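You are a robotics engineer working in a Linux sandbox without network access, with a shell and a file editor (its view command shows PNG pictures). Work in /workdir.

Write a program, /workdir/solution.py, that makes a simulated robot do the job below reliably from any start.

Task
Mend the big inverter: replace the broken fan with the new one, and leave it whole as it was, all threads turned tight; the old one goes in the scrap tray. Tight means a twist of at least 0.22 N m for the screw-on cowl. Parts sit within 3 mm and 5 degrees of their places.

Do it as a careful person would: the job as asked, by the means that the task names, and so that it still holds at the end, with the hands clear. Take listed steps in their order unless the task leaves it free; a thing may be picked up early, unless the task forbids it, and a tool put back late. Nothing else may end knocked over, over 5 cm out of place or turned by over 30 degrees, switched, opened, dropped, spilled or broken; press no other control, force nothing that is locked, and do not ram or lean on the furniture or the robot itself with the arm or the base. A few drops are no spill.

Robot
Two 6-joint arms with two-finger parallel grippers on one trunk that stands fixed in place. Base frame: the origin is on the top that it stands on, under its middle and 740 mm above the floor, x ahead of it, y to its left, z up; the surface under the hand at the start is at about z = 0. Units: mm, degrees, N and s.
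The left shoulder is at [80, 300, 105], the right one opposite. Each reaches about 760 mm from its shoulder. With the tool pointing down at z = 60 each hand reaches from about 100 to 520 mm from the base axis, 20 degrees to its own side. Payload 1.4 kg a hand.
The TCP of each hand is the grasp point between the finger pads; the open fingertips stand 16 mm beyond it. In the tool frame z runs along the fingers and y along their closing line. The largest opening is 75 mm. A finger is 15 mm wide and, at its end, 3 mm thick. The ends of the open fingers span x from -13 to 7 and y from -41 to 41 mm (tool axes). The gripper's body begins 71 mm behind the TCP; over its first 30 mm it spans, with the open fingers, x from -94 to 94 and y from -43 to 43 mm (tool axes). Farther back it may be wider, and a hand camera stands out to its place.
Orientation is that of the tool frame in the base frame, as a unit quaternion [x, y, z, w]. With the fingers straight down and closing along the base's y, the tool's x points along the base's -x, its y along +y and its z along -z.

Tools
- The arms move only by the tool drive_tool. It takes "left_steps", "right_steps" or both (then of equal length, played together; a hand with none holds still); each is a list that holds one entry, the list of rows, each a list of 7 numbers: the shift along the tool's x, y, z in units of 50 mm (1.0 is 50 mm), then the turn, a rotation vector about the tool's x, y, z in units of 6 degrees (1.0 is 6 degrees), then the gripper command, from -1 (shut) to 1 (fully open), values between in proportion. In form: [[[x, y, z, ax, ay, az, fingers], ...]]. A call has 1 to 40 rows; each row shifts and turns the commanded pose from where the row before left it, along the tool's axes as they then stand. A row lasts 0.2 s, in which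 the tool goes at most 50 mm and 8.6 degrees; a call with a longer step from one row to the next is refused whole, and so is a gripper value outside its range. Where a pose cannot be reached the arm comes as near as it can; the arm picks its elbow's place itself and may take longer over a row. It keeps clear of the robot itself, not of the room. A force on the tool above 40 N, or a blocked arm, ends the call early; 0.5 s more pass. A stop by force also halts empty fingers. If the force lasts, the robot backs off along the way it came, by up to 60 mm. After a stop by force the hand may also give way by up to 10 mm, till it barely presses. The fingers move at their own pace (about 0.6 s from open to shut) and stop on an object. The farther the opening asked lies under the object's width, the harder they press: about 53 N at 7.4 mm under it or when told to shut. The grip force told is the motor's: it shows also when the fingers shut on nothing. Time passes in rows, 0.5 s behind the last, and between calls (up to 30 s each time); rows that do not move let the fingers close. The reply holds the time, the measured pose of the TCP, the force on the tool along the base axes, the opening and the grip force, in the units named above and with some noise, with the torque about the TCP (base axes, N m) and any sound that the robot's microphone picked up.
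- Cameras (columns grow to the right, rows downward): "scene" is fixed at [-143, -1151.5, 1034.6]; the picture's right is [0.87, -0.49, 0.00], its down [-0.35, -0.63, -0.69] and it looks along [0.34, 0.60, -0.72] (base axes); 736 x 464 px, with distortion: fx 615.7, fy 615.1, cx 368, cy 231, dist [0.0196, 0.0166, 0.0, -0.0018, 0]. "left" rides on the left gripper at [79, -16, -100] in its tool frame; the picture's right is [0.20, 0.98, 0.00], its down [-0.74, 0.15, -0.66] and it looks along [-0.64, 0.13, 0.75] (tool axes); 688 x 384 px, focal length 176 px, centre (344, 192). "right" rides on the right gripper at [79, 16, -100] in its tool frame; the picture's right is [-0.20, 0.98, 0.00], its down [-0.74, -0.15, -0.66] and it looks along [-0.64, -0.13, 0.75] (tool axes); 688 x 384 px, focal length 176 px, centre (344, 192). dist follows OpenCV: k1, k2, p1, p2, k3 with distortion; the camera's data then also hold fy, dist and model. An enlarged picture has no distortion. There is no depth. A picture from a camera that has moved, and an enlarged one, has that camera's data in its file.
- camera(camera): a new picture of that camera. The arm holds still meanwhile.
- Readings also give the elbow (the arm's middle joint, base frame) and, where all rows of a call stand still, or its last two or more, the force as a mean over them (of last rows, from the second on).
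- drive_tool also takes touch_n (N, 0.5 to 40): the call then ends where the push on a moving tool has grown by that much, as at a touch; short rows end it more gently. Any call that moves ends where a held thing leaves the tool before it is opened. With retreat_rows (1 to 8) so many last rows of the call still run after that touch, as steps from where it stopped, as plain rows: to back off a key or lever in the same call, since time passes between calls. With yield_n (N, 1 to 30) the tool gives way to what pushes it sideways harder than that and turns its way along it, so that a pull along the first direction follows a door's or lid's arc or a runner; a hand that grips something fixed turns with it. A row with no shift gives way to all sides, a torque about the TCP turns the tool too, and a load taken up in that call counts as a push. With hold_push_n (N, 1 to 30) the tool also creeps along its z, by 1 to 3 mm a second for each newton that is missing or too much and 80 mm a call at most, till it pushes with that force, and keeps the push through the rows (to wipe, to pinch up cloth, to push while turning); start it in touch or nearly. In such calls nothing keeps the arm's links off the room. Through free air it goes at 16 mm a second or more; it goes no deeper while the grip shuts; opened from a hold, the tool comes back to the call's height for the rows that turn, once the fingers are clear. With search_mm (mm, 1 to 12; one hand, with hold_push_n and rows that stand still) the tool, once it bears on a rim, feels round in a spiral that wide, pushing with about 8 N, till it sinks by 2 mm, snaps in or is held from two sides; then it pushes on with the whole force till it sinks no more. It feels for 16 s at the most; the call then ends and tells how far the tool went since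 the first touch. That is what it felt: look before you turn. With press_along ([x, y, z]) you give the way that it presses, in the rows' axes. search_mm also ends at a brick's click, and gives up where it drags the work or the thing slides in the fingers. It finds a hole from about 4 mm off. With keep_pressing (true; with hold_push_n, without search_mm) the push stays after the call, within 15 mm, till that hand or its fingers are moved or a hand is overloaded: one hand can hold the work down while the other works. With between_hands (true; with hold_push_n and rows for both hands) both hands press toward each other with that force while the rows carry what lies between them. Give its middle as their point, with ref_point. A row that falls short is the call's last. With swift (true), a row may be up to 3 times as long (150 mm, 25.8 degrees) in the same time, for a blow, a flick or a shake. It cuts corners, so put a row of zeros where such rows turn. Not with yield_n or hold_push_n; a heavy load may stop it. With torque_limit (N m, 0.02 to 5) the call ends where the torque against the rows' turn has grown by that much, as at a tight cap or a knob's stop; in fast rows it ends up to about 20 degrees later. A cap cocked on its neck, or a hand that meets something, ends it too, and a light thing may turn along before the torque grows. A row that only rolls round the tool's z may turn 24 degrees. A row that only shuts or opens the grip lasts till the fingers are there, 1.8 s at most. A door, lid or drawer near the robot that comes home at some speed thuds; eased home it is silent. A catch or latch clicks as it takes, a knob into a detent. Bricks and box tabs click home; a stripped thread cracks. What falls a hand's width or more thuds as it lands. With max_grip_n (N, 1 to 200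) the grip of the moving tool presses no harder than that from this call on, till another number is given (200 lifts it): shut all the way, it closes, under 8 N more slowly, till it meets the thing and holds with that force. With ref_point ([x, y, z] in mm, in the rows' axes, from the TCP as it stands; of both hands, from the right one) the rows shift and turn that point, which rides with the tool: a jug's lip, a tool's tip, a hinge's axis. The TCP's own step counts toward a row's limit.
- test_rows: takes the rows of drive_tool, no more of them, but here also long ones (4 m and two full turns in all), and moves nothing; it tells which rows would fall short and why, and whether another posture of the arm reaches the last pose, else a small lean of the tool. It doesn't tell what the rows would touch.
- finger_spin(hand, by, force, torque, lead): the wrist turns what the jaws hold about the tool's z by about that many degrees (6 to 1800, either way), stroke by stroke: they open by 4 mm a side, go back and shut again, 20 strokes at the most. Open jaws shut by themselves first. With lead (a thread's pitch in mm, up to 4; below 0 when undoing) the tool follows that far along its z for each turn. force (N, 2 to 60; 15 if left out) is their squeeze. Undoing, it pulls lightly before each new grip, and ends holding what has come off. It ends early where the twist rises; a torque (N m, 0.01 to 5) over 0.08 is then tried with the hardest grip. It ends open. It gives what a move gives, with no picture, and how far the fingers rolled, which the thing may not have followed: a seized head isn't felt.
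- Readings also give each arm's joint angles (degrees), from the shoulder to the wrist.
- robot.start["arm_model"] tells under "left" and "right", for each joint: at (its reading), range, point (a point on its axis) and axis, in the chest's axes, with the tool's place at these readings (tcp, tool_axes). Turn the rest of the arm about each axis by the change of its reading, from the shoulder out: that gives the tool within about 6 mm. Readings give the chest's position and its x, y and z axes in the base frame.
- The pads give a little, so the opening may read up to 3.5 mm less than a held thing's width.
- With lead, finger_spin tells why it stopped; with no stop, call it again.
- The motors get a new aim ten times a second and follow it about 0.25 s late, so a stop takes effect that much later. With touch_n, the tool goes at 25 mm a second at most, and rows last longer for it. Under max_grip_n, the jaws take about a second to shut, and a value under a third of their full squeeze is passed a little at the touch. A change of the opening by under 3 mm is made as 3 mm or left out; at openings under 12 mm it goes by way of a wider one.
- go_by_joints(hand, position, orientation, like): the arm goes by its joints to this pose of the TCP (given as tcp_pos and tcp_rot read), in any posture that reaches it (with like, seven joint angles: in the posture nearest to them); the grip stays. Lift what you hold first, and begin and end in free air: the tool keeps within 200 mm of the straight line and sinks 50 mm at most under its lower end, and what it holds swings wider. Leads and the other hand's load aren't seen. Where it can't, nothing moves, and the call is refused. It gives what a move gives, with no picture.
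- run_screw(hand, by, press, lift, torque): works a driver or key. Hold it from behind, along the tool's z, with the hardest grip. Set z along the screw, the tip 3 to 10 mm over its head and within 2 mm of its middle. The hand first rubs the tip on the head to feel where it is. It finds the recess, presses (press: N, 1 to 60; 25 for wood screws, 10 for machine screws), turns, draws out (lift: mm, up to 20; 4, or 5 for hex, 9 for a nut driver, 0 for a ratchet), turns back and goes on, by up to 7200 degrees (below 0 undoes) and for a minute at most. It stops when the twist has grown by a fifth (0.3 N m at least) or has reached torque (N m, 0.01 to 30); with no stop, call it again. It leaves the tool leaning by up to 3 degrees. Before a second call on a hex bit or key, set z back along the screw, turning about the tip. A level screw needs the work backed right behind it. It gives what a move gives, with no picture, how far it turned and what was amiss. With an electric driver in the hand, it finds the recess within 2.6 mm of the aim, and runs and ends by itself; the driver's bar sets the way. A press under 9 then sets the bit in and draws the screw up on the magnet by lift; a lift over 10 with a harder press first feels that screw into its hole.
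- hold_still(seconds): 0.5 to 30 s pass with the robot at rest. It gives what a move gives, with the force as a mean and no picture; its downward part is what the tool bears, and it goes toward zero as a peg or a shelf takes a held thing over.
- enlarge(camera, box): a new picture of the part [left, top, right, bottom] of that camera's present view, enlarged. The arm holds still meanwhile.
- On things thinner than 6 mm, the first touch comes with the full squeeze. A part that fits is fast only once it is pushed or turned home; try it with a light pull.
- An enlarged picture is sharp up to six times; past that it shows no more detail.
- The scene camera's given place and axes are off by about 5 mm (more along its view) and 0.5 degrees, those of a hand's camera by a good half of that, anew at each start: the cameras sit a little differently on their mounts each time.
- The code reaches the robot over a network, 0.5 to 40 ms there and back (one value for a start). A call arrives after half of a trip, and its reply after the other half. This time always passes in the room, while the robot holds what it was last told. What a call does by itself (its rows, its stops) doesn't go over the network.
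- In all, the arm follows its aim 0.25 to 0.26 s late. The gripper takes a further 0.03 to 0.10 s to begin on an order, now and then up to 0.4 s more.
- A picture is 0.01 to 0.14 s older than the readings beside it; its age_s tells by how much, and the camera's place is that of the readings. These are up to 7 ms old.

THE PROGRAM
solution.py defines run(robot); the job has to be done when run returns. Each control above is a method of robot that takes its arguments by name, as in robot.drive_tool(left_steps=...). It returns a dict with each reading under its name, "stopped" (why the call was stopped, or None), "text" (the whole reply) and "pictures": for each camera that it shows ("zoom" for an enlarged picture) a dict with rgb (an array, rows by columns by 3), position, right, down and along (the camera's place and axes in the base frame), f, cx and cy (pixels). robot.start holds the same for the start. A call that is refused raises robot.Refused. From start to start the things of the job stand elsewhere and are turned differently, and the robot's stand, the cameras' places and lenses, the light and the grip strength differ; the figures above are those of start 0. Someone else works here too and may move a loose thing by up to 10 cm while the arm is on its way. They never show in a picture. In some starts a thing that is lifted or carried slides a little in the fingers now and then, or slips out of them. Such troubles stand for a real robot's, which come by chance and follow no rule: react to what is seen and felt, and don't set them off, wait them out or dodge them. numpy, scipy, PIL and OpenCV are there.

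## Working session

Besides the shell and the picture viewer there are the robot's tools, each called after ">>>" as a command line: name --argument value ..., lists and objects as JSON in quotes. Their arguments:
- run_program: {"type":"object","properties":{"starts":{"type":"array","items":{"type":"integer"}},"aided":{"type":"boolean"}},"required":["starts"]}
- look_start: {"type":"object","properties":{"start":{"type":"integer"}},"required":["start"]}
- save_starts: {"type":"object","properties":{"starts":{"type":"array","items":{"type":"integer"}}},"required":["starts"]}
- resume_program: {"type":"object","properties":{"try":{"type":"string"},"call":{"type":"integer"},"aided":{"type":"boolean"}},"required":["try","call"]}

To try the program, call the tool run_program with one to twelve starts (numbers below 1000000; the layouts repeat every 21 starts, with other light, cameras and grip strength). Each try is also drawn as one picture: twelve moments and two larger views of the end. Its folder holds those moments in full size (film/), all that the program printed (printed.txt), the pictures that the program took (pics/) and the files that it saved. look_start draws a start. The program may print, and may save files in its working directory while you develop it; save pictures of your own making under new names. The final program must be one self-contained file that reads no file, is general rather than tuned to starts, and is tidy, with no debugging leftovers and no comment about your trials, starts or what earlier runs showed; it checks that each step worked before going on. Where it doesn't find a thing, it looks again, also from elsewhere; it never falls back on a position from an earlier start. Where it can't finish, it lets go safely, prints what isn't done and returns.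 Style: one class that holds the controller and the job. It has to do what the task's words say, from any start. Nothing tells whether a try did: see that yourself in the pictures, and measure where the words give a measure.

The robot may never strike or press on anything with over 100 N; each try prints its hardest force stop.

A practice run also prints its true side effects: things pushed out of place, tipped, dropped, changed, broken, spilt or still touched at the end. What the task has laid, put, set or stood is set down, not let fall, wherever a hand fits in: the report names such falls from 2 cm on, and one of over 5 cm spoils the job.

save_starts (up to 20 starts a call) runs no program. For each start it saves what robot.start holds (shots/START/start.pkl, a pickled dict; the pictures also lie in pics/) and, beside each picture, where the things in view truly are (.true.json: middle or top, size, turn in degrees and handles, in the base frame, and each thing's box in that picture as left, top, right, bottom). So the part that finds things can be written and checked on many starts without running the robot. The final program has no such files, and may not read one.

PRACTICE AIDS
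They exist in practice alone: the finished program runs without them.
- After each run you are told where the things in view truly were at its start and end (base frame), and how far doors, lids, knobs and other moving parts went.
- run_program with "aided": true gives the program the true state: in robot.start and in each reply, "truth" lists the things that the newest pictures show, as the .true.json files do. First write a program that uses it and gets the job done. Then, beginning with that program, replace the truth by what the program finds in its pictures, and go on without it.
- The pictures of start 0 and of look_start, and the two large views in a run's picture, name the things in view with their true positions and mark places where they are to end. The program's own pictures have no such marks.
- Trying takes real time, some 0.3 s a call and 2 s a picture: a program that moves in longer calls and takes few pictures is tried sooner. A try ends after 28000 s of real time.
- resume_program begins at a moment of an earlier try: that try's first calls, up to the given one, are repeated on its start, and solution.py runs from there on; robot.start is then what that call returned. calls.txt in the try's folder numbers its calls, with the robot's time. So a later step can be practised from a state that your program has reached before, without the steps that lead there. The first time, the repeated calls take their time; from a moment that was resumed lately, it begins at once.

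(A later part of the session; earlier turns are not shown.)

```bash
cd /workdir; cat > dev/brief.sh <<'E'
#!/bin/sh
# brief.sh run from to [all]
f=$(ls -d /workdir/runs/$1)/log.txt
awk -F'[][]' -v a=$2 -v b=$3 '$2>=a && $2<=b' $f | if [ -z "$4" ]; then grep -v -e '^\[[0-9]*\] *d[0-9].*o [0-9.]* *$' -e '^\[[0-9]*\] *= \(True\|False\|\.\)$'; else cat; fi | sed 's/  */ /g; s/\.0\b//g; s/, / /g' | cut -c1-190
E
chmod +x dev/brief.sh; grep -h -e STEP -e PRINT runs/020_start*/log.txt | cut -c1-100 | grep -v Done; grep -c . runs/020_start*/log.txt;  grep -n -e FAIL -e slid runs/020_start*/log.txt | sed 's/  */ /g; s/runs.020_//; s/log.txt:[0-9]*://' | cut -c1-200
```

```text
[0] STEP survey real 0s
[42] STEP remove_cowl real 48s
[141] STEP remove_filter real 200s
[172] STEP scrap_old_fan real 232s
[238] STEP fit_new_fan real 302s
[282] STEP fit_filter real 347s
[361] STEP fit_cowl real 419s
[520] PRINT Setback: the cowl does not sit in its place.
[0] STEP survey real 0s
[47] STEP remove_cowl real 51s
[150] STEP remove_filter real 210s
[178] STEP scrap_old_fan real 241s
[210] STEP fit_new_fan real 277s
[235] PRINT Setback: the right hand met something: stopped in row 12 (right hand): the held thing le
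[242] PRINT Setback: the new fan slipped out of the hand.
[276] STEP fit_filter real 348s
[326] STEP fit_cowl real 398s
[0] STEP survey real 0s
[36] STEP remove_cowl real 44s
[138] STEP remove_filter real 201s
[169] STEP scrap_old_fan real 231s
[296] PRINT Setback: the old fan is not in the tray.
[345] PRINT Setback: something is in the way of the old fan.
[454] PRINT Setback: the old fan is not in the tray.
[454] PRINT Not done: scrap the old fan, fit the new fan, put the filter back, screw the cowl on tig
[456] STEP <lambda> real 651s
[0] STEP survey real 0s
[43] STEP remove_cowl real 50s
[144] STEP remove_filter real 203s
[173] STEP scrap_old_fan real 234s
[207] STEP fit_new_fan real 271s
[260] STEP fit_filter real 327s
[376] STEP fit_cowl real 433s
runs/020_start0/log.txt:904
runs/020_start1/log.txt:785
runs/020_start2/log.txt:730
runs/020_start3/log.txt:845
start0/[9] v1 cowl FAIL <513.5 -160.5 71.3 y-0.3 l0.7> 0.16 21 truth ([267.0, -353.0], 86.0, -123.0, 0)
start0/[10] v2 cowl FAIL <478.9 13.4 85.7 y11.8 l0.6> 0.19 24 truth ([267.0, -353.0], 86.0, -123.0, 0)
start0/[11] v3 cowl FAIL <327.2 104.3 99.2 y12.0 l1.3> 0.09 12 truth ([267.0, -353.0], 86.0, -123.0, 0)
start0/[38] v12 new fan FAIL <187.2 -487.4 -1.5 y36.2 l0.1> 0.32 23 truth ([253.0, -46.0], 0.0, -151.0, 0)
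start0/[39] v13 new fan FAIL <284.6 -554.8 0.4 y23.7 l0.0> 0.16 17 truth ([253.0, -46.0], 0.0, -151.0, 0)
start0/[40] v14 new fan FAIL <180.0 -612.3 0.3 y22.4 l0.0> 0.25 14 truth ([253.0, -46.0], 0.0, -151.0, 0)
start0/[129] v25 cowl OK <266.7 -354.0 129.7 y120.2 l0.2> 0.98 102 ('slid', array([ 1.1, 0.1, -0.2, -0.5, 0.3, -1. ])) truth ([265.0, -351.0], 129.0, -60.0, 0)
start0/[134] v26 cowl OK <407.0 -508.5 25.6 y59.2 l0.2> 0.97 101 ('slid', array([-0., 0., -0., -0., 0., -0.])) truth ([406.0, -505.0], 22.0, -121.0, 0)
start0/[160] v31 filter OK <271.6 -356.3 125.2 y-123.1 l1.0> 0.90 102 ('slid', array([-0.4, 0.1, 0.2, 0.2, -0.1, 1.4])) truth ([270.0, -354.0], 123.0, -124.0, 1)
start0/[167] v32 filter OK <178.4 -155.2 25.1 y-59.3 l0.3> 0.92 104 ('slid', array([ 0. , 0. , 0. , -0. , 0.1, -0. ])) truth ([179.0, -152.0], 23.0, -60.0, 0)
start0/[189] v37 old fan OK <271.2 -356.6 106.6 y-122.5 l1.0> 0.90 76 ('slid', array([ 0.9, -0.2, -1.2, 0.1, 0.3, -0.5])) truth ([269.0, -353.0], 104.0, -123.0, 1)
start0/[195] v38 old fan FAIL <201.3 -590.4 45.8 y-155.7 l4.2> 0.42 34 ('slid', array([ 2.5, -0. , 2. , -0. , 4.7, -0.6])) truth ([199.0, -588.0], 42.0, -157.0, 1)
start0/[196] v39 tray FAIL <188.3 -584.6 -0.2 y24.0 l0.0> 0.44 18 truth ([198.0, -585.0], 0.0, -67.0, 0)
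start0/[203] v41 old fan FAIL <188.1 -559.6 49.4 y-155.2 l3.9> 0.46 38 ('slid', array([ 2.1, -0.2, 2.5, -0.1, 4.5, -0.6])) truth ([187.0, -556.0], 47.0, -156.0, 1)
start0/[210] v43 old fan FAIL <193.0 -579.7 9.8 y-66.6 l0.4> 0.39 40 truth ([188.0, -565.0], 4.0, -157.0, 0)
start0/[212] v44 old fan FAIL <175.5 -561.5 -3.8 y-127.6 l0.0> 0.33 24 truth ([188.0, -565.0], 4.0, -157.0, 0)
start0/[213] v45 old fan FAIL <212.2 -709.0 -0.5 y-90.0 l0.0> 0.11 8 truth ([188.0, -565.0], 4.0, -157.0, 0)
start0/[214] v46 old fan FAIL <145.5 -634.7 -0.1 y-73.2 l0.0> 0.16 9 truth ([188.0, -565.0], 4.0, -157.0, 0)
start0/[216] v47 old fan FAIL <198.9 -560.4 0.4 y-75.7 l0.1> 0.37 28 truth ([188.0, -565.0], 4.0, -157.0, 0)
start0/[217] v48 old fan FAIL <74.5 -394.0 -0.2 y-89.9 l0.1> 0.17 18 truth ([188.0, -565.0], 4.0, -157.0, 0)
start0/[218] v49 old fan FAIL <110.5 527.5 0.2 y-86.5 l0.0> 0.31 32 truth ([188.0, -565.0], 4.0, -157.0, 0)
start0/[220] v50 old fan FAIL <377.5 741.4 17.1 y-112.6 l1.8> 0.16 17 truth ([188.0, -565.0], 4.0, -157.0, 0)
start0/[221] v51 old fan FAIL <323.3 588.5 -10.6 y-110.0 l1.7> 0.22 23 truth ([188.0, -565.0], 4.0, -157.0, 0)
start0/[226] v52 old fan FAIL <174.3 -144.4 0.1 y-156.4 l0.0> 0.25 13 truth ([188.0, -565.0], 4.0, -157.0, 0)
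start0/[227] v53 old fan FAIL <262.2 -32.3 -0.2 y-140.3 l0.1> 0.16 12 truth ([188.0, -565.0], 4.0, -157.0, 0)
start0/[228] v54 old fan FAIL <45.6 208.4 0.4 y-100.6 l0.0> 0.06 6 truth ([188.0, -565.0], 4.0, -157.0, 0)
start0/[234] v55 old fan FAIL <203.9 -707.4 14.5 y-81.9 l1.8> 0.27 22 truth ([188.0, -565.0], 4.0, -157.0, 0)
start0/[235] v56 old fan FAIL <355.4 -717.0 11.7 y-73.5 l1.2> 0.36 25 truth ([188.0, -565.0], 4.0, -157.0, 0)
start0/[236] v57 old fan FAIL <168.6 -202.7 -4.6 y-74.2 l0.3> 0.17 11 truth ([188.0, -565.0], 4.0, -157.0, 0)
start0/[244] v59 new fan FAIL <253.1 -45.8 -1.5 y29.3 l0.1> 0.42 43 truth ([253.0, -46.0], 0.0, -151.0, 0)
start0/[260] v62 new fan OK <253.7 -45.2 46.9 y29.4 l1.4> 0.87 73 ('slid', array([-0.2, 0. , 0.8, 0.1, -0.9, -0.1])) truth ([254.0, -44.0], 43.0, -151.0, 0)
start0/[265] v63 new fan OK <271.2 -357.6 108.5 y-123.5 l1.1> 0.69 58 ('slid', array([-0.2, -0. , 0.3, -0.1, -0.4, 0.1])) truth ([269.0, -355.0], 106.0, 56.0, 1)
start0/[299] v66 filter OK <175.5 -160.7 39.8 y-59.4 l0.7> 0.93 102 ('slid', array([ 1.1, 0.2, -0.7, -0.4, 0.1, -0.3])) truth ([176.0, -158.0], 38.0, -60.0, 0)
start0/[304] v67 filter OK <269.0 -357.7 124.1 y-123.3 l0.2> 0.94 103 ('slid', array([-0. , 0. , -0. , -0. , -0.1, -0.1])) truth ([267.0, -356.0], 122.0, -124.0, 0)
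start0/[317] v69 filter OK <271.3 -355.7 113.5 y-122.1 l0.1> 0.91 100 ('slid', array([ 0.2, 0.1, -0. , -0.2, 0.6, -0. ])) truth ([270.0, -353.0], 112.0, -123.0, 0)
start0/[330] v71 filter OK <269.0 -354.6 113.5 y-122.5 l3.4> 0.91 98 ('slid', array([ 1.7, 0.1, -0.5, -0.2, 3.8, 0. ])) truth ([269.0, -352.0], 109.0, -123.0, 3)
start0/[345] v73 filter OK <271.1 -354.9 113.8 y-122.6 l0.5> 0.90 97 ('slid', array([ 0.1, -0. , -0.1, 0. , 0.2, -0.1])) truth ([270.0, -352.0], 112.0, -123.0, 1)
start0/[379] v78 cowl OK <401.8 -504.6 47.5 y59.3 l0.7> 0.97 104 ('slid', array([ 1.1, -0. , -0.4, 0.1, 0.1, 0. ])) truth ([401.0, -501.0], 43.0, -121.0, 1)
start0/[384] v79 cowl OK <267.1 -353.7 131.2 y72.6 l0.1> 0.96 103 ('slid', array([ 0., -0., -0., 0., -0., -0.])) truth ([266.0, -351.0], 130.0, -108.0, 0)
start0/[398] v81 cowl OK <271.2 -355.8 113.7 y72.4 l0.7> 0.95 102 ('slid', array([-0., 0., 0., -0., -0., -0.])) truth ([269.0, -353.0], 112.0, -108.0, 1)
start0/[412] v83 cowl OK <270.9 -356.8 113.2 y72.7 l0.3> 0.95 102 ('slid', array([-0., 0., -0., -0., -0., -0.])) truth ([269.0, -354.0], 112.0, -108.0, 0)
start1/[9] v1 cowl FAIL <503.7 2.5 102.5 y16.8 l1.7> 0.14 17 truth ([317.0, -221.0], 86.0, -107.0, 0)
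start1/[10] v2 cowl FAIL <324.5 163.9 100.9 y3.0 l0.2> 0.17 24 truth ([317.0, -221.0], 86.0, -107.0, 0)
start1/[11] v3 cowl FAIL <301.7 -66.2 73.4 y9.0 l1.0> 0.38 8 truth ([317.0, -221.0], 86.0, -107.0, 0)
start1/[43] v12 new fan FAIL <301.7 -323.9 -0.1 y33.5 l0.0> 0.00 0 truth ([148.0, 126.0], 0.0, -136.0, 0)
start1/[44] v13 new fan FAIL <286.1 -63.9 0.0 y16.5 l0.0> 0.03 1 truth ([148.0, 126.0], 0.0, -136.0, 0)
start1/[45] v14 new fan FAIL <410.1 16.3 -0.1 y4.7 l0.0> 0.06 3 truth ([148.0, 126.0], 0.0, -136.0, 0)
start1/[137] v25 cowl OK <318.9 -221.4 125.1 y151.6 l0.6> 0.81 98 ('slid', array([ 5.7, 1.9, 6. , -1.2, 1.8, 1.3])) truth ([319.0, -220.0], 124.0, -29.0, 1)
start1/[142] v26 cowl OK <155.4 -93.8 26.2 y150.7 l0.6> 0.92 111 ('slid', array([ 0.3, 0.6, -0.4, -0.6, 0.2, -0.2])) truth ([156.0, -93.0], 24.0, -30.0, 0)
start1/[168] v31 filter OK <320.4 -218.5 123.8 y-109.3 l1.5> 0.91 96 ('slid', array([-0.7, 0.3, -0. , -0.1, -0.3, 0.3])) truth ([320.0, -218.0], 121.0, -110.0, 2)
start1/[172] v32 filter OK <207.0 -423.9 25.3 y-149.1 l0.4> 0.91 97 ('slid', array([ 0. , 0. , -0.1, -0. , 0.1, -0. ])) truth ([205.0, -422.0], 23.0, -150.0, 1)
start1/[196] v37 old fan OK <320.7 -219.3 106.7 y-109.8 l0.9> 0.93 79 ('slid', array([-0.5, 0.2, -0.3, 0.1, -0.4, 0.4])) truth ([321.0, -219.0], 105.0, -111.0, 0)
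start1/[202] v38 old fan OK <350.6 -575.0 47.4 y141.6 l2.2> 0.65 55 ('slid', array([-1.3, -0. , 0.3, -0.2, -1.9, -0.6])) truth ([346.0, -573.0], 44.0, 140.0, 1)
start1/[216] v41 new fan FAIL <144.6 126.8 6.0 y133.2 l1.0> 0.51 50 truth ([148.0, 126.0], 0.0, -136.0, 0)
start1/[233] v44 new fan OK <146.6 132.5 54.0 y44.1 l1.9> 0.86 75 ('slid', array([-0.3, 0.3, 0.1, -0. , -0.7, -0.1])) truth ([150.0, 133.0], 47.0, -137.0, 1)
start1/[241] v45 new fan FAIL <307.8 -236.5 86.9 y70.4 l0.1> 0.42 41 truth ([261.0, 41.0], 0.0, -127.0, 0)
start1/[255] v48 new fan OK <263.7 47.8 48.0 y52.9 l1.7> 0.85 74 ('slid', array([ 0.3, 0.3, 0.2, 0. , -0.5, 0.2])) truth ([266.0, 47.0], 43.0, -128.0, 1)
start1/[260] v49 new fan FAIL <316.2 -230.4 112.9 y72.0 l15.4> 0.43 38 ('slid', array([ 7.2, -0.1, -7. , -0.5, 16.2, -0.3])) truth ([319.0, -222.0], 106.0, -109.0, 1)
start1/[294] v52 filter OK <213.3 -426.4 37.8 y-150.1 l1.1> 0.86 93 ('slid', array([-0.6, 0.2, 0.3, 0.2, -0.1, 0.7])) truth ([212.0, -423.0], 35.0, -151.0, 1)
start1/[299] v53 filter OK <316.7 -218.8 124.2 y-109.6 l0.6> 0.86 95 ('slid', array([ 0.5, -0.3, 0.3, 0.4, 0.8, -0.6])) truth ([317.0, -217.0], 122.0, -110.0, 1)
start1/[310] v55 filter OK <320.5 -221.6 112.6 y-109.4 l1.1> 0.89 99 ('slid', array([-0. , -0. , -0. , 0.1, -0. , -0. ])) truth ([320.0, -221.0], 110.0, -110.0, 1)
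start1/[340] v60 cowl OK <155.9 -90.3 44.8 y149.8 l1.5> 0.94 103 ('slid', array([-0.6, -0.1, 0.4, 0.3, 0. , 0.1])) truth ([157.0, -90.0], 41.0, -31.0, 1)
start1/[345] v61 cowl OK <318.3 -221.4 129.8 y115.8 l0.4> 0.86 95 ('slid', array([-0. , -0.1, 0.1, 0.1, -0. , -0. ])) truth ([319.0, -220.0], 128.0, -65.0, 0)
start1/[360] v63 cowl OK <317.9 -221.2 113.0 y115.5 l0.3> 0.90 99 ('slid', array([-0.1, 0. , -0. , -0.1, -0.1, -0. ])) truth ([318.0, -221.0], 113.0, -65.0, 0)
start2/[7] v1 cowl FAIL <454.1 -22.6 75.0 y2.7 l2.0> 0.14 18 truth ([362.0, -200.0], 86.0, -58.0, 0)
start2/[8] v2 cowl FAIL <468.1 -128.1 71.8 y17.5 l1.9> 0.21 26 truth ([362.0, -200.0], 86.0, -58.0, 0)
start2/[9] v3 cowl FAIL <310.9 157.4 84.7 y8.0 l2.2> 0.13 18 truth ([362.0, -200.0], 86.0, -58.0, 0)
start2/[127] v22 cowl OK <368.4 -200.3 135.3 y-26.3 l1.6> 0.88 97 ('slid', array([ 0.5, 0.2, -0.2, -0.3, 0.3, -0.8])) truth ([366.0, -200.0], 133.0, -26.0, 2)
start2/[132] v23 cowl OK <257.9 -403.1 24.7 y-120.5 l1.0> 0.85 93 ('slid', array([-0.1, -0. , 0.1, -0.1, -0.1, -0. ])) truth ([257.0, -403.0], 23.0, -121.0, 1)
start2/[159] v28 filter OK <361.5 -200.2 124.1 y-57.9 l0.7> 0.88 91 ('slid', array([ 0.2, 0.3, 0.5, -0.2, 0.2, 0. ])) truth ([360.0, -201.0], 123.0, -58.0, 0)
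start2/[164] v29 filter OK <229.5 51.2 21.8 y-30.0 l0.1> 0.91 95 ('slid', array([ 0., 0., 0., -0., -0., 0.])) truth ([229.0, 50.0], 17.0, -30.0, 0)
start2/[191] v34 old fan OK <363.4 -200.6 109.8 y-57.8 l0.4> 0.82 69 ('slid', array([ 0.6, 0.2, -0.5, 0. , 0.3, -0.2])) truth ([362.0, -201.0], 108.0, -58.0, 0)
start2/[197] v35 old fan OK <429.9 -514.7 47.8 y-103.7 l1.3> 0.62 52 ('slid', array([-0.3, -0.2, 0.5, -0.2, -0.6, -0.6])) truth ([428.0, -514.0], 45.0, -105.0, 1)
start2/[198] v36 tray FAIL <429.3 -510.3 -1.2 y-14.2 l0.0> 0.46 19 truth ([431.0, -522.0], 0.0, -104.0, 0)
start2/[201] v37 tray FAIL <409.9 -609.0 -0.1 y154.5 l0.0> 0.10 7 truth ([431.0, -522.0], 0.0, -104.0, 0)
start2/[202] v38 tray FAIL <498.1 -438.9 -0.5 y163.6 l0.1> 0.30 16 truth ([431.0, -522.0], 0.0, -104.0, 0)
start2/[203] v39 tray FAIL <132.0 385.3 0.2 y99.6 l0.0> 0.12 9 truth ([431.0, -522.0], 0.0, -104.0, 0)
start2/[205] v40 tray FAIL <506.0 -23.8 15.4 y0.3 l0.9> 0.24 15 truth ([431.0, -522.0], 0.0, -104.0, 0)
start2/[210] v41 tray FAIL <453.5 -416.1 -0.3 y25.0 l0.0> 0.22 11 truth ([431.0, -522.0], 0.0, -104.0, 0)
start2/[211] v42 tray FAIL <145.1 439.8 1.2 y81.6 l0.0> 0.15 11 truth ([431.0, -522.0], 0.0, -104.0, 0)
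start2/[212] v43 tray FAIL <352.4 101.2 -0.6 y27.8 l0.0> 0.07 2 truth ([431.0, -522.0], 0.0, -104.0, 0)
start2/[217] v44 tray FAIL <373.9 -449.9 -0.3 y83.0 l0.7> 0.50 11 truth ([431.0, -522.0], 0.0, -104.0, 0)
start2/[218] v45 tray FAIL <244.0 -229.3 -15.1 y-3.0 l1.3> 0.21 8 truth ([431.0, -522.0], 0.0, -104.0, 0)
start2/[219] v46 tray FAIL <335.1 78.9 -16.9 y82.3 l0.8> 0.25 16 truth ([431.0, -522.0], 0.0, -104.0, 0)
start2/[226] v48 old fan OK <430.5 -522.3 43.0 y-105.5 l1.1> 0.71 60 ('slid', array([ 2.1, 0.3, 2.8, -0.2, 1.6, 0.6])) truth ([429.0, -522.0], 39.0, -106.0, 2)
start2/[227] v49 tray FAIL <442.2 -523.5 -3.5 y166.1 l0.1> 0.55 31 truth ([431.0, -522.0], 0.0, -104.0, 0)
start2/[230] v50 tray FAIL <407.5 -613.7 -0.1 y152.8 l0.0> 0.10 7 truth ([431.0, -522.0], 0.0, -104.0, 0)
start2/[231] v51 tray FAIL <492.7 -444.9 0.5 y162.5 l0.0> 0.25 13 truth ([431.0, -522.0], 0.0, -104.0, 0)
start2/[232] v52 tray FAIL <126.7 351.8 0.3 y128.4 l0.0> 0.12 8 truth ([431.0, -522.0], 0.0, -104.0, 0)
start2/[234] v53 tray FAIL <380.2 -443.5 3.0 y104.3 l3.4> 0.38 5 truth ([431.0, -522.0], 0.0, -104.0, 0)
start2/[235] v54 tray FAIL <517.1 -23.5 10.7 y174.0 l1.4> 0.23 14 truth ([431.0, -522.0], 0.0, -104.0, 0)
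start2/[236] v55 tray FAIL <272.7 -269.2 -1.0 y97.3 l0.7> 0.24 9 truth ([431.0, -522.0], 0.0, -104.0, 0)
start2/[244] v56 tray FAIL <474.1 -411.9 -0.8 y-147.3 l0.1> 0.30 19 truth ([431.0, -522.0], 0.0, -104.0, 0)
start2/[245] v57 tray FAIL <354.2 98.1 0.1 y-154.2 l0.0> 0.07 2 truth ([431.0, -522.0], 0.0, -104.0, 0)
start2/[246] v58 tray FAIL <144.0 345.6 0.6 y93.8 l0.0> 0.22 16 truth ([431.0, -522.0], 0.0, -104.0, 0)
start2/[254] v59 tray FAIL <367.6 -451.8 -0.8 y79.1 l0.5> 0.48 11 truth ([431.0, -522.0], 0.0, -104.0, 0)
start2/[255] v60 tray FAIL <232.7 -229.0 -15.2 y-172.3 l1.0> 0.20 8 truth ([431.0, -522.0], 0.0, -104.0, 0)
start2/[256] v61 tray FAIL <134.9 -420.1 -2.4 y96.3 l1.7> 0.16 10 truth ([431.0, -522.0], 0.0, -104.0, 0)
start2/[265] v63 old fan OK <430.5 -523.7 45.3 y-104.8 l0.1> 0.71 60 ('slid', array([ 0.1, 0.1, -0.1, -0.2, 0.1, -0. ])) truth ([429.0, -523.0], 42.0, -105.0, 1)
start2/[266] v64 tray FAIL <424.0 -534.6 -2.5 y165.6 l0.0> 0.47 18 truth ([431.0, -522.0], 0.0, -104.0, 0)
start2/[269] v65 tray FAIL <406.1 -613.8 -0.0 y150.6 l0.0> 0.10 7 truth ([431.0, -522.0], 0.0, -104.0, 0)
start2/[270] v66 tray FAIL <493.4 -446.8 -0.2 y163.2 l0.1> 0.28 15 truth ([431.0, -522.0], 0.0, -104.0, 0)
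start2/[271] v67 tray FAIL <125.0 354.0 0.3 y125.3 l0.0> 0.09 6 truth ([431.0, -522.0], 0.0, -104.0, 0)
start2/[273] v68 tray FAIL <376.0 -443.4 3.1 y104.9 l2.4> 0.27 4 truth ([431.0, -522.0], 0.0, -104.0, 0)
start2/[274] v69 tray FAIL <227.2 -230.5 -15.2 y-171.4 l2.3> 0.14 6 truth ([431.0, -522.0], 0.0, -104.0, 0)
start2/[275] v70 tray FAIL <131.7 -386.1 14.5 y96.6 l1.1> 0.17 9 truth ([431.0, -522.0], 0.0, -104.0, 0)
start2/[283] v71 tray FAIL <472.2 -412.9 0.8 y-141.3 l0.1> 0.31 17 truth ([431.0, -522.0], 0.0, -104.0, 0)
start2/[284] v72 tray FAIL <152.2 394.0 -0.0 y78.5 l0.0> 0.06 4 truth ([431.0, -522.0], 0.0, -104.0, 0)
start2/[285] v73 tray FAIL <144.3 442.0 -0.1 y83.0 l0.0> 0.06 3 truth ([431.0, -522.0], 0.0, -104.0, 0)
start2/[292] v74 tray FAIL <371.3 -448.2 0.2 y80.7 l0.3> 0.52 12 truth ([431.0, -522.0], 0.0, -104.0, 0)
start2/[293] v75 tray FAIL <238.1 -230.5 -15.2 y-174.2 l0.9> 0.33 8 truth ([431.0, -522.0], 0.0, -104.0, 0)
start2/[294] v76 tray FAIL <503.2 322.2 -13.7 y82.3 l0.4> 0.22 15 truth ([431.0, -522.0], 0.0, -104.0, 0)
start2/[301] v78 old fan OK <432.5 -522.6 45.9 y-105.0 l0.8> 0.68 58 ('slid', array([ 0. , 0. , -0. , -0.1, -0. , 0.1])) truth ([430.0, -523.0], 43.0, -106.0, 1)
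start2/[302] v79 tray FAIL <443.0 -534.6 -2.6 y76.1 l0.0> 0.44 24 truth ([431.0, -522.0], 0.0, -104.0, 0)
start2/[305] v80 tray FAIL <407.6 -613.5 -0.1 y150.6 l0.0> 0.12 9 truth ([431.0, -522.0], 0.0, -104.0, 0)
start2/[306] v81 tray FAIL <493.4 -445.2 0.3 y162.8 l0.0> 0.28 15 truth ([431.0, -522.0], 0.0, -104.0, 0)
start2/[307] v82 tray FAIL <128.3 351.4 0.2 y125.9 l0.0> 0.12 8 truth ([431.0, -522.0], 0.0, -104.0, 0)
start2/[309] v83 tray FAIL <378.3 -441.5 2.5 y105.3 l2.5> 0.36 5 truth ([431.0, -522.0], 0.0, -104.0, 0)
start2/[310] v84 tray FAIL <267.5 -267.8 -0.9 y97.1 l0.3> 0.30 12 truth ([431.0, -522.0], 0.0, -104.0, 0)
start2/[311] v85 tray FAIL <136.2 -403.8 15.2 y97.0 l2.5> 0.36 26 truth ([431.0, -522.0], 0.0, -104.0, 0)
start2/[320] v86 tray FAIL <474.5 -410.8 -0.2 y-147.3 l0.1> 0.35 23 truth ([431.0, -522.0], 0.0, -104.0, 0)
start2/[321] v87 tray FAIL <142.7 335.9 -0.5 y94.1 l0.1> 0.23 17 truth ([431.0, -522.0], 0.0, -104.0, 0)
start2/[322] v88 tray FAIL <353.3 97.7 -0.3 y-154.7 l0.0> 0.04 1 truth ([431.0, -522.0], 0.0, -104.0, 0)
start2/[329] v89 tray FAIL <380.0 -450.5 3.9 y101.3 l7.3> 0.67 10 truth ([431.0, -522.0], 0.0, -104.0, 0)
start2/[330] v90 tray FAIL <237.9 -229.5 -15.0 y-173.6 l0.2> 0.30 7 truth ([431.0, -522.0], 0.0, -104.0, 0)
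start2/[331] v91 tray FAIL <331.3 76.9 -13.7 y83.2 l1.9> 0.23 15 truth ([431.0, -522.0], 0.0, -104.0, 0)
start2/[339] v93 old fan OK <431.1 -525.3 46.6 y-104.4 l0.4> 0.66 56 ('slid', array([ 0.1, 0. , -0.1, -0.1, 0.1, -0. ])) truth ([429.0, -525.0], 43.0, -105.0, 0)
start2/[351] v95 old fan OK <439.4 -507.9 44.5 y-103.7 l1.4> 0.64 54 ('slid', array([-1.6, 0.3, 2.2, 0.2, -0.7, 0.4])) truth ([436.0, -507.0], 43.0, -104.0, 1)
start2/[352] v96 tray FAIL <432.2 -510.4 -4.2 y-14.3 l0.0> 0.51 20 truth ([431.0, -522.0], 0.0, -104.0, 0)
start2/[354] v97 tray FAIL <423.7 -534.0 -1.0 y165.5 l0.0> 0.50 22 truth ([431.0, -522.0], 0.0, -104.0, 0)
start2/[355] v98 tray FAIL <430.1 -511.6 1.5 y-14.3 l0.0> 0.44 23 truth ([431.0, -522.0], 0.0, -104.0, 0)
start2/[356] v99 tray FAIL <450.4 -469.4 0.5 y86.4 l0.0> 0.17 8 truth ([431.0, -522.0], 0.0, -104.0, 0)
start2/[358] v100 tray FAIL <414.9 -601.1 0.0 y155.1 l0.0> 0.11 8 truth ([431.0, -522.0], 0.0, -104.0, 0)
start2/[359] v101 tray FAIL <500.7 -429.5 0.0 y164.2 l0.0> 0.32 17 truth ([431.0, -522.0], 0.0, -104.0, 0)
start2/[360] v102 tray FAIL <127.0 352.8 0.2 y128.4 l0.0> 0.12 8 truth ([431.0, -522.0], 0.0, -104.0, 0)
start2/[362] v103 tray FAIL <365.0 -451.8 0.0 y78.1 l0.8> 0.45 10 truth ([431.0, -522.0], 0.0, -104.0, 0)
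start2/[363] v104 tray FAIL <270.0 -235.8 -14.4 y-10.4 l0.4> 0.09 3 truth ([431.0, -522.0], 0.0, -104.0, 0)
start2/[364] v105 tray FAIL <123.5 -402.1 -1.1 y6.7 l1.6> 0.32 18 truth ([431.0, -522.0], 0.0, -104.0, 0)
start2/[371] v106 tray FAIL <472.4 -412.8 0.8 y41.6 l0.1> 0.24 13 truth ([431.0, -522.0], 0.0, -104.0, 0)
start2/[372] v107 tray FAIL <347.6 112.0 -0.1 y87.4 l0.0> 0.08 3 truth ([431.0, -522.0], 0.0, -104.0, 0)
start2/[373] v108 tray FAIL <152.0 396.2 0.2 y77.3 l0.0> 0.06 4 truth ([431.0, -522.0], 0.0, -104.0, 0)
start2/[380] v109 tray FAIL <382.0 -450.6 4.1 y100.6 l7.3> 0.56 10 truth ([431.0, -522.0], 0.0, -104.0, 0)
start2/[381] v110 tray FAIL <264.0 -271.6 -0.8 y96.0 l0.6> 0.17 7 truth ([431.0, -522.0], 0.0, -104.0, 0)
start2/[382] v111 tray FAIL <140.0 -435.9 -0.3 y97.0 l0.1> 0.15 8 truth ([431.0, -522.0], 0.0, -104.0, 0)
start2/[389] v113 old fan OK <430.4 -522.9 47.3 y-104.3 l0.3> 0.66 57 ('slid', array([ 1.7, -0.3, -2.2, -0.1, 0.8, -0.3])) truth ([429.0, -523.0], 44.0, -105.0, 1)
start2/[390] v114 tray FAIL <437.8 -511.2 -3.8 y165.8 l0.0> 0.59 19 truth ([431.0, -522.0], 0.0, -104.0, 0)
start2/[393] v115 tray FAIL <407.7 -613.2 -0.1 y150.9 l0.0> 0.14 10 truth ([431.0, -522.0], 0.0, -104.0, 0)
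start2/[394] v116 tray FAIL <501.7 -437.7 0.3 y-106.7 l0.0> 0.18 13 truth ([431.0, -522.0], 0.0, -104.0, 0)
start2/[395] v117 tray FAIL <129.3 350.8 0.2 y126.2 l0.0> 0.12 8 truth ([431.0, -522.0], 0.0, -104.0, 0)
start2/[397] v118 tray FAIL <380.7 -445.8 0.8 y106.7 l1.0> 0.64 16 truth ([431.0, -522.0], 0.0, -104.0, 0)
start2/[398] v119 tray FAIL <268.6 -269.7 -0.3 y96.9 l0.5> 0.15 6 truth ([431.0, -522.0], 0.0, -104.0, 0)
start2/[399] v120 tray FAIL <133.4 -395.5 12.9 y97.4 l0.5> 0.19 10 truth ([431.0, -522.0], 0.0, -104.0, 0)
start2/[406] v121 tray FAIL <473.5 -412.7 0.3 y-142.9 l0.1> 0.26 15 truth ([431.0, -522.0], 0.0, -104.0, 0)
start2/[407] v122 tray FAIL <143.4 442.1 0.1 y82.6 l0.0> 0.07 5 truth ([431.0, -522.0], 0.0, -104.0, 0)
start2/[408] v123 tray FAIL <140.4 406.0 -0.1 y83.9 l0.0> 0.09 5 truth ([431.0, -522.0], 0.0, -104.0, 0)
start2/[415] v124 tray FAIL <371.4 -449.9 -0.6 y79.1 l0.5> 0.48 11 truth ([431.0, -522.0], 0.0, -104.0, 0)
start2/[416] v125 tray FAIL <223.9 -231.6 -15.0 y-174.2 l1.7> 0.18 8 truth ([431.0, -522.0], 0.0, -104.0, 0)
start2/[417] v126 tray FAIL <334.4 79.9 -15.1 y82.3 l1.2> 0.20 13 truth ([431.0, -522.0], 0.0, -104.0, 0)
start2/[424] v128 old fan OK <431.5 -522.9 46.0 y-104.8 l0.4> 0.66 57 ('slid', array([ 0., 0., 0., 0., -0., -0.])) truth ([430.0, -522.0], 43.0, -105.0, 1)
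start2/[425] v129 tray FAIL <432.5 -533.4 -0.4 y75.0 l0.1> 0.48 25 truth ([431.0, -522.0], 0.0, -104.0, 0)
start2/[428] v130 tray FAIL <403.8 -609.6 -0.0 y150.4 l0.0> 0.10 7 truth ([431.0, -522.0], 0.0, -104.0, 0)
start2/[429] v131 tray FAIL <494.8 -444.9 0.2 y163.0 l0.0> 0.28 15 truth ([431.0, -522.0], 0.0, -104.0, 0)
start2/[430] v132 tray FAIL <126.7 352.1 0.1 y125.9 l0.0> 0.04 3 truth ([431.0, -522.0], 0.0, -104.0, 0)
start2/[432] v133 tray FAIL <380.0 -440.0 0.0 y106.9 l0.0> 0.00 0 truth ([431.0, -522.0], 0.0, -104.0, 0)
start2/[433] v134 tray FAIL <234.1 -229.9 -14.2 y-174.1 l0.1> 0.05 2 truth ([431.0, -522.0], 0.0, -104.0, 0)
start2/[434] v135 tray FAIL <134.7 -384.3 14.9 y96.6 l0.3> 0.17 9 truth ([431.0, -522.0], 0.0, -104.0, 0)
start2/[441] v136 tray FAIL <455.6 -411.9 -0.0 y-162.0 l0.2> 0.23 12 truth ([431.0, -522.0], 0.0, -104.0, 0)
start2/[442] v137 tray FAIL <353.1 97.6 -0.4 y-154.7 l0.0> 0.03 1 truth ([431.0, -522.0], 0.0, -104.0, 0)
start2/[443] v138 tray FAIL <144.2 444.0 -0.0 y83.6 l0.0> 0.04 2 truth ([431.0, -522.0], 0.0, -104.0, 0)
start2/[450] v139 tray FAIL <378.1 -447.1 2.8 y104.8 l2.6> 0.42 5 truth ([431.0, -522.0], 0.0, -104.0, 0)
start2/[451] v140 tray FAIL <235.9 -231.2 -15.6 y-173.4 l0.4> 0.28 7 truth ([431.0, -522.0], 0.0, -104.0, 0)
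start2/[452] v141 tray FAIL <331.7 81.5 -15.0 y80.6 l1.4> 0.18 12 truth ([431.0, -522.0], 0.0, -104.0, 0)
start2/[461] v143 old fan OK <455.4 -351.2 22.6 y-90.8 l0.6> 0.93 80 ('slid', array([ 0.1, 0.2, -0.3, 0. , 0.4, 0.3])) truth ([454.0, -352.0], 20.0, -91.0, 1)
start3/[8] v1 cowl FAIL <320.3 88.1 82.9 y6.1 l4.0> 0.14 18 truth ([312.0, -397.0], 86.0, -75.0, 0)
start3/[9] v2 cowl FAIL <484.5 59.9 89.9 y-2.3 l1.2> 0.19 25 truth ([312.0, -397.0], 86.0, -75.0, 0)
start3/[10] v3 cowl FAIL <272.7 472.2 69.0 y0.7 l0.7> 0.07 10 truth ([312.0, -397.0], 86.0, -75.0, 0)
start3/[39] v12 new fan FAIL <237.9 -513.6 0.0 y17.6 l0.0> 0.25 19 truth ([349.0, -87.0], 0.0, 113.0, 0)
start3/[40] v13 new fan FAIL <315.0 -534.0 -0.0 y61.4 l0.0> 0.10 4 truth ([349.0, -87.0], 0.0, 113.0, 0)
start3/[41] v14 new fan FAIL <214.9 -627.4 -0.3 y8.7 l0.0> 0.26 20 truth ([349.0, -87.0], 0.0, 113.0, 0)
start3/[132] v25 cowl OK <319.8 -397.7 133.2 y-66.3 l1.7> 0.86 92 ('slid', array([-1. , 0.3, 0.3, -0.3, -0.4, -0.4])) truth ([317.0, -402.0], 131.0, -66.0, 2)
start3/[137] v26 cowl OK <405.1 -599.3 26.7 y-120.6 l0.6> 0.91 99 ('slid', array([-0.1, 0. , 0. , -0.1, -0. , -0. ])) truth ([402.0, -603.0], 24.0, -120.0, 0)
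start3/[162] v31 filter OK <317.7 -395.7 126.1 y-75.2 l1.0> 0.93 101 ('slid', array([-0.6, 0. , -0.1, -0.1, -0.1, -0.5])) truth ([315.0, -400.0], 124.0, -75.0, 1)
start3/[167] v32 filter OK <130.5 -446.6 23.9 y180.0 l0.3> 0.90 98 ('slid', array([-0.1, 0. , 0. , -0. , -0.1, -0. ])) truth ([129.0, -449.0], 21.0, -180.0, 0)
start3/[192] v37 old fan OK <318.8 -395.1 105.4 y-75.1 l1.0> 0.76 66 ('slid', array([ 0.9, -0.1, -0.3, 0.1, 0.4, 0.3])) truth ([316.0, -399.0], 103.0, -75.0, 1)
start3/[199] v38 old fan OK <238.5 -612.7 49.2 y-51.0 l1.6> 0.63 55 ('slid', array([-0.8, -0.1, 0.4, -0.1, -1.2, -0.6])) truth ([235.0, -615.0], 45.0, -51.0, 1)
start3/[213] v41 new fan FAIL <339.8 -91.4 -8.6 y-32.9 l0.1> 0.28 30 truth ([349.0, -87.0], 0.0, 113.0, 0)
start3/[231] v44 new fan OK <353.4 -78.9 46.9 y-66.3 l0.9> 0.83 69 ('slid', array([ 0.1, 0.1, -0.2, 0.1, 0.1, 0. ])) truth ([352.0, -86.0], 44.0, 114.0, 1)
start3/[236] v45 new fan FAIL <317.4 -393.4 108.1 y-74.7 l3.9> 0.46 39 ('slid', array([-0.9, -0.1, -0.1, 0. , -3.4, -0.1])) truth ([313.0, -399.0], 106.0, 106.0, 0)
start3/[250] v47 new fan FAIL <315.6 -394.6 103.1 y-75.4 l1.4> 0.48 40 ('slid', array([ 0.6, -0.1, -2.3, 0. , -0.9, -0. ])) truth ([313.0, -399.0], 100.0, 105.0, 0)
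start3/[276] v50 filter OK <131.3 -446.8 40.0 y-179.9 l0.8> 0.90 100 ('slid', array([ 0.3, 0.1, 0.1, 0.1, -0.1, 0.3])) truth ([130.0, -449.0], 37.0, -180.0, 0)
start3/[280] v51 filter OK <312.7 -391.6 124.8 y-75.5 l0.6> 0.92 102 ('slid', array([ 0. , -0.1, -0. , 0.1, 0. , 0. ])) truth ([310.0, -396.0], 123.0, -75.0, 1)
start3/[295] v53 filter OK <316.9 -392.9 112.7 y-75.8 l0.4> 0.88 97 ('slid', array([ 0.5, 0.2, -0.2, -0.4, 1. , 0.2])) truth ([315.0, -398.0], 111.0, -76.0, 0)
start3/[310] v55 filter OK <317.2 -393.1 113.0 y-75.9 l1.3> 0.93 102 ('slid', array([ 0.7, 0.1, -0.1, -0.2, 1.6, 0.1])) truth ([315.0, -398.0], 111.0, -76.0, 1)
start3/[326] v57 filter OK <312.7 -393.0 112.7 y-76.1 l5.5> 0.88 98 ('slid', array([ 2.5, -0.2, -0.8, 0.4, 5.7, 0.1])) truth ([312.0, -398.0], 106.0, -76.0, 6)
start3/[341] v59 filter OK <314.8 -393.5 113.0 y-75.3 l1.4> 0.92 104 ('slid', array([ 0.7, -0.2, -0.3, 0.3, 1.5, -0. ])) truth ([313.0, -398.0], 110.0, -75.0, 1)
start3/[356] v61 filter OK <316.7 -393.2 113.0 y-75.1 l0.7> 0.92 104 ('slid', array([ 0.5, 0.2, -0.2, -0.4, 1.3, 0.1])) truth ([314.0, -398.0], 110.0, -75.0, 1)
start3/[394] v66 cowl OK <408.3 -597.8 44.4 y-120.1 l1.1> 0.90 104 ('slid', array([ 1.1, -0. , 0.9, -0. , 0.1, -0.2])) truth ([406.0, -601.0], 42.0, -120.0, 1)
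start3/[399] v67 cowl OK <315.5 -393.1 129.3 y-105.5 l0.3> 0.90 104 ('slid', array([ 0.1, -0. , 0. , 0. , 0. , -0. ])) truth ([313.0, -397.0], 128.0, -105.0, 0)
start3/[400] v68 inverter FAIL <315.9 -394.8 0.4 y-75.7 l0.1> 0.44 22 truth ([300.0, -354.0], 0.0, -75.0, 0)
start3/[413] v70 cowl OK <317.0 -394.1 113.3 y-105.2 l0.5> 0.86 99 ('slid', array([-0.1, 0. , 0. , -0. , -0.1, -0. ])) truth ([314.0, -399.0], 112.0, -105.0, 0)
```

```bash
cd /workdir; dev/brief.sh 020_start0 304 358 all | sed 's/stopped in//; s/the force on the tool changed by.*//' | cut -c1-150
```

```text
[304] v67 filter OK <269 -357.7 124.1 y-123.3 l0.2> 0.94 103 ('slid' array([-0.  0.  -0.  -0.  -0.1 -0.1])) truth ([267 -356] 122 -124 0)
[304] look right inverter
[305] v68 inverter OK <270 -354.3 1.4 y-122.1 l0.2> 0.89 91 truth ([292 -315] 0 -123 0)
[305] = True
[306] d2 <267.9 -355.6 152.2 y-3.1 l10.1> e [-0.1 -0.3 1.1 -0.3 0. -0.2] F [2.8 -1 2.9] Tz -0.01 o 16 
[307] d2 <268.4 -354.1 142.5 y-2.7 l10.1> e [ 0.2 0.3 -0.6 -0.2 0. 0.2] F [3.9 -1.6 2.2] Tz -0.04 o 16 
[308] d1 <269.1 -354.2 142.4 y-2.7 l10.4> e [ 0.8 -0.1 -0.7 -0.4 -0.2 -0. ] F [3.7 -1.3 2.2] Tz -0.04 o 16 
[309] d1 <269.4 -353.9 142.5 y-2.5 l10.4> e [ 1. -0.2 -0.6 0.4 -0.3 -0.1] F [-2.1 1.4 -2.6] Tz -0.06 o 16 
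[310] d1 <270 -354 143.6 y-2.5 l10.6> e [ 1.8 0.5 0.4 0.2 -0.5 0.2] F [-2.2 1.2 -2.8] Tz 0 o 16 
[311] d1 <269.1 -354.4 143.4 y-2.6 l10.4> e [ 0.8 -0.2 0.3 0.2 -0.3 0.1] F [-1.5 1.4 -0.9] Tz 0 o 16 
[312] d1 <268.6 -354.3 143.4 y-2.7 l10.3> e [ 0.4 0.1 0.3 0.3 -0.2 0.1] F [1.9 1.3 0.9] Tz 0 o 16 
[312] lower right <268.2 -354.4 126 y-2.7 l10.1> 4 4
[313] d7 <265.2 -353.6 138.7 y-2.7 l9.5> e [-3. 1. 16.9 0.5 0.6 -0. ] F [-3.3 1.7 -0.2] Tz -0.01 o 16 STOP row 4 
[314] d6 <265.5 -353.2 138.7 y-2.5 l9.6> e [-2.6 1.6 16.8 0.1 0.5 0.6] F [-1.1 -0.6 1.4] Tz 0.01 o 16 STOP row 3 
[314] = 12.64
[315] d4 <270.1 -355.5 153 y-2.4 l10.7> e [ 1.8 -1.1 -0.3 -0.4 -0.5 0.2] F [-1.9 0.6 -3.9] Tz 0.01 o 16 
[315] check_load right
[316] d1 <269.7 -355.5 153 y-2.5 l10.6> e [ 1.4 -1.1 -0.2 -0.4 -0.4 0.2] F [-1.6 -1.8 -4] Tz -0.01 o 16 
[317] v69 filter OK <271.3 -355.7 113.5 y-122.1 l0.1> 0.91 100 ('slid' array([ 0.2 0.1 -0.  -0.2 0.6 -0. ])) truth ([270 -353] 112 -123 0)
[317] look right inverter
[318] v70 inverter OK <269.5 -354.8 1.4 y-122.5 l0.2> 0.89 94 truth ([292 -315] 0 -123 0)
[318] = True
[319] d1 <267.3 -355.1 151.9 y-2.5 l10.5> e [-0.6 -1. 0.9 -0.2 0.2 0.2] F [3.1 -0.2 1.8] Tz 0.06 o 16 
[320] d2 <265.5 -354.4 143.6 y-3 l9.9> e [-2.1 0.7 0.8 0.1 0.8 0.1] F [2.9 -0.4 2.1] Tz 0.05 o 16 
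[321] d1 <266.8 -355.3 142.1 y-3.5 l10.7> e [-0.8 -0.3 -0.9 -0.2 -0. -0.3] F [3.8 -0.6 2.5] Tz 0.06 o 16 
[322] d1 <268.4 -355.7 142.6 y-3.5 l11> e [ 0.9 -0.4 -0.6 -0.2 -0.4 -0.3] F [-3 0.8 -3.2] Tz 0.01 o 16 
[323] d1 <268.7 -355.7 142.8 y-3.5 l11.1> e [ 1. -0.8 -0.4 -0.2 -0.5 -0.4] F [-2.6 1.3 -3.6] Tz 0 o 16 
[324] d1 <269 -354.9 143.1 y-3.5 l11> e [ 1.5 0.5 0. 0.1 -0.4 -0.1] F [-1.3 0.3 -2.4] Tz -0.02 o 16 
[325] d1 <267.6 -354.9 142.5 y-3.1 l10.3> e [-0. 0.1 -0.4 0.2 0.3 0.1] F [-2 1.6 -4.3] Tz -0.06 o 16 
[325] lower right <267.7 -355 126 y-3.1 l10.6> 4 4
[326] d7 <267.1 -354.8 137.7 y-3 l9.8> e [-0.6 0.3 15.9 0.3 0.8 0.2] F [-4 0.8 -3.2] Tz 0.04 o 16 STOP row 4 
[327] d6 <266.2 -354.5 136.6 y-3 l10.1> e [-1.4 0.7 14.8 0.3 0.6 0.2] F [-3.7 0.7 -0.8] Tz 0.01 o 16 STOP row 3 
[327] = 10.62
[328] d5 <269.4 -355.2 152.5 y-2.9 l11.2> e [ 1.7 -0.7 -0.7 0. -0.6 -0.1] F [-2.4 1.4 -3.5] Tz -0.05 o 16 
[328] check_load right
[329] d1 <268.9 -354.9 152.9 y-3 l11> e [ 1.1 -0.7 -0.2 0.1 -0.4 -0.1] F [-3.2 1.9 -1.9] Tz -0.04 o 16 
[330] v71 filter OK <269 -354.6 113.5 y-122.5 l3.4> 0.91 98 ('slid' array([ 1.7 0.1 -0.5 -0.2 3.8 0. ])) truth ([269 -352] 109 -123 3)
[330] look right inverter
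[331] v72 inverter OK <269.4 -354.9 1.7 y-122.4 l0.1> 0.91 94 truth ([292 -315] 0 -123 0)
[331] = True
[332] d1 <263.5 -353.8 151.1 y-2.9 l13.2> e [-3.3 1.1 0.5 0.1 1.2 0.1] F [2.3 -0.2 1.2] Tz 0.01 o 16 
[333] d1 <267.9 -354.7 151.5 y-2.8 l14.8> e [ 1. -0.1 0.4 -0.3 -0.4 0.1] F [3.2 -0.7 3] Tz 0.03 o 16 
[334] d2 <265.3 -354.9 143.4 y-3 l14.5> e [-0.6 -0.5 0.3 0.1 -0.1 -0.1] F [1.6 1 1.2] Tz -0.04 o 16 
[335] d1 <266.4 -355.1 143.1 y-3 l14.7> e [ 0.6 -0.6 -0.1 -0.1 -0.3 0.1] F [0.2 -0.8 1.7] Tz -0.06 o 16 
[336] d1 <266.2 -355 142.6 y-3 l14.7> e [ 0.4 0. -0.5 -0.1 -0.3 0.1] F [0.3 -0.3 1.1] Tz 0.03 o 16 
[337] d1 <266.9 -354.3 141.9 y-3 l14.4> e [ 0.9 -0.4 -1.2 0.2 -0.1 0.1] F [-3.2 1.2 -2.3] Tz -0.03 o 16 
[338] d1 <267.4 -354.1 142.7 y-2.9 l14.6> e [ 1.6 0.6 -0.3 0.2 -0.2 0.1] F [-1.3 -0.5 -3.1] Tz 0.02 o 16 
[339] d1 <266.6 -353 143.5 y-2.7 l14.5> e [ 0.6 0.7 0.5 0.1 -0.1 0.2] F [0.1 -1.2 -4.1] Tz 0.06 o 16 
[340] d1 <266.4 -352.9 143.5 y-2.8 l14.6> e [ 0.3 0.6 0.4 0.1 -0.2 0.1] F [1.9 -0.4 -1.3] Tz 0.01 o 16 
[340] lower right <265.9 -354.2 126 y-3 l14.4> 4 4
[341] d7 <262.8 -352.5 138.7 y-3 l13.9> e [-3.1 1.8 16.8 0.2 0.5 0.1] F [-2.9 1.2 -0.5] Tz 0.05 o 16 STOP row 4 
[342] d6 <263.5 -352.7 138.8 y-3 l13.9> e [-2.6 0.9 16.9 0.3 0.5 -0. ] F [-3 1.6 -4.3] Tz -0.02 o 16 STOP row 3 
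[342] = 12.76
[343] d4 <268.9 -354.6 153 y-3 l15> e [ 1.9 -0.2 -0.2 -0.4 -0.5 -0.1] F [-4 1.5 -3.7] Tz 0.04 o 16 
[343] check_load right
[344] d1 <268.4 -354.5 153.1 y-3 l15> e [ 1.4 -0.1 -0.1 -0.4 -0.5 -0.1] F [-2.4 1 -3.7] Tz 0.03 o 16 
[345] v73 filter OK <271.1 -354.9 113.8 y-122.6 l0.5> 0.90 97 ('slid' array([ 0.1 -0.  -0.1 0.  0.2 -0.1])) truth ([270 -352] 112 -123 1)
[345] look right inverter
[346] v74 inverter OK <269.5 -355 1.6 y-122.3 l0.1> 0.89 93 truth ([292 -315] 0 -123 0)
[346] = True
[347] d1 <266.4 -354.4 150.9 y-3.1 l14.6> e [-0.3 0.6 -0. -0.2 0. -0.1] F [2.8 -0.3 2.1] Tz 0 o 16 
[348] d2 <263.4 -356.9 143.2 y-3.8 l14> e [-2.3 -0.8 0.6 0. 0.6 -0.7] F [0.8 1.2 0.2] Tz -0.05 o 16 
[349] d1 <265.4 -356.9 143.5 y-3.3 l14.6> e [-0.2 -0.2 0.6 -0.3 0.1 -0.1] F [3.2 -1.8 1.7] Tz -0.02 o 16 
[350] d1 <266.4 -355.4 142.4 y-2.7 l14.6> e [ 0.3 -0.9 -0.4 0.4 -0.1 0. ] F [-2.1 1.6 -0.4] Tz -0.06 o 16 
[351] d1 <266.3 -355.2 142.6 y-2.7 l14.7> e [ 0.6 1.2 -0.2 0.3 -0. 0.7] F [3.3 -1.7 1.8] Tz 0 o 16 
[352] d1 <266.4 -354.7 142.6 y-2.3 l14.6> e [ 0.5 0.7 -0.2 0.1 0. 0.5] F [-0.6 -1.1 -0.2] Tz 0.1 o 16 
[353] d1 <265.9 -354.5 142.9 y-2.5 l14.7> e [-0.2 0.1 -0. 0.2 -0.1 0.2] F [2 0 0.1] Tz 0.03 o 16 
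[354] d1 <265.7 -355.2 142.8 y-3 l14.6> e [-0.1 0.5 -0. -0.2 0. 0. ] F [1.3 -1.1 -0.4] Tz 0.06 o 16 
[354] lower right <265.9 -355.6 125.9 y-3 l14.6> 4 4
[355] d7 <264.4 -355 126.1 y-3.1 l14.4> e [-1.5 0.3 4.2 -0.1 0.3 -0.2] F [-0.3 -0.3 0.3] Tz 0.07 o 16 STOP row 7 
[355] = 0.16
[355] = right
[356] d1 <264.9 -355.2 126 y-3.1 l14.5> e [ 0.5 -0.3 -0.1 -0. -0.1 0. ] F [-2.4 0 -1.5] Tz 0.05 o 32 
[357] d4 <269.6 -357 155.8 y-3.2 l16.1> e [ 4.7 -1.7 -0.8 -0.4 -1.6 -0.3] F [-2.6 0.9 -3.8] Tz 0.02 o 32 
[357] inspect filter
[357] travel right <269.3 -355.1 157 y-14.7 l12>
[358] d3 <273.8 -355.6 156.6 y-13.7 l13.6> e [ 4.5 -0.6 -0.9 -0.3 -1.5 1. ] F [-3.4 0.8 -3.4] Tz 0.02 o 32 
```

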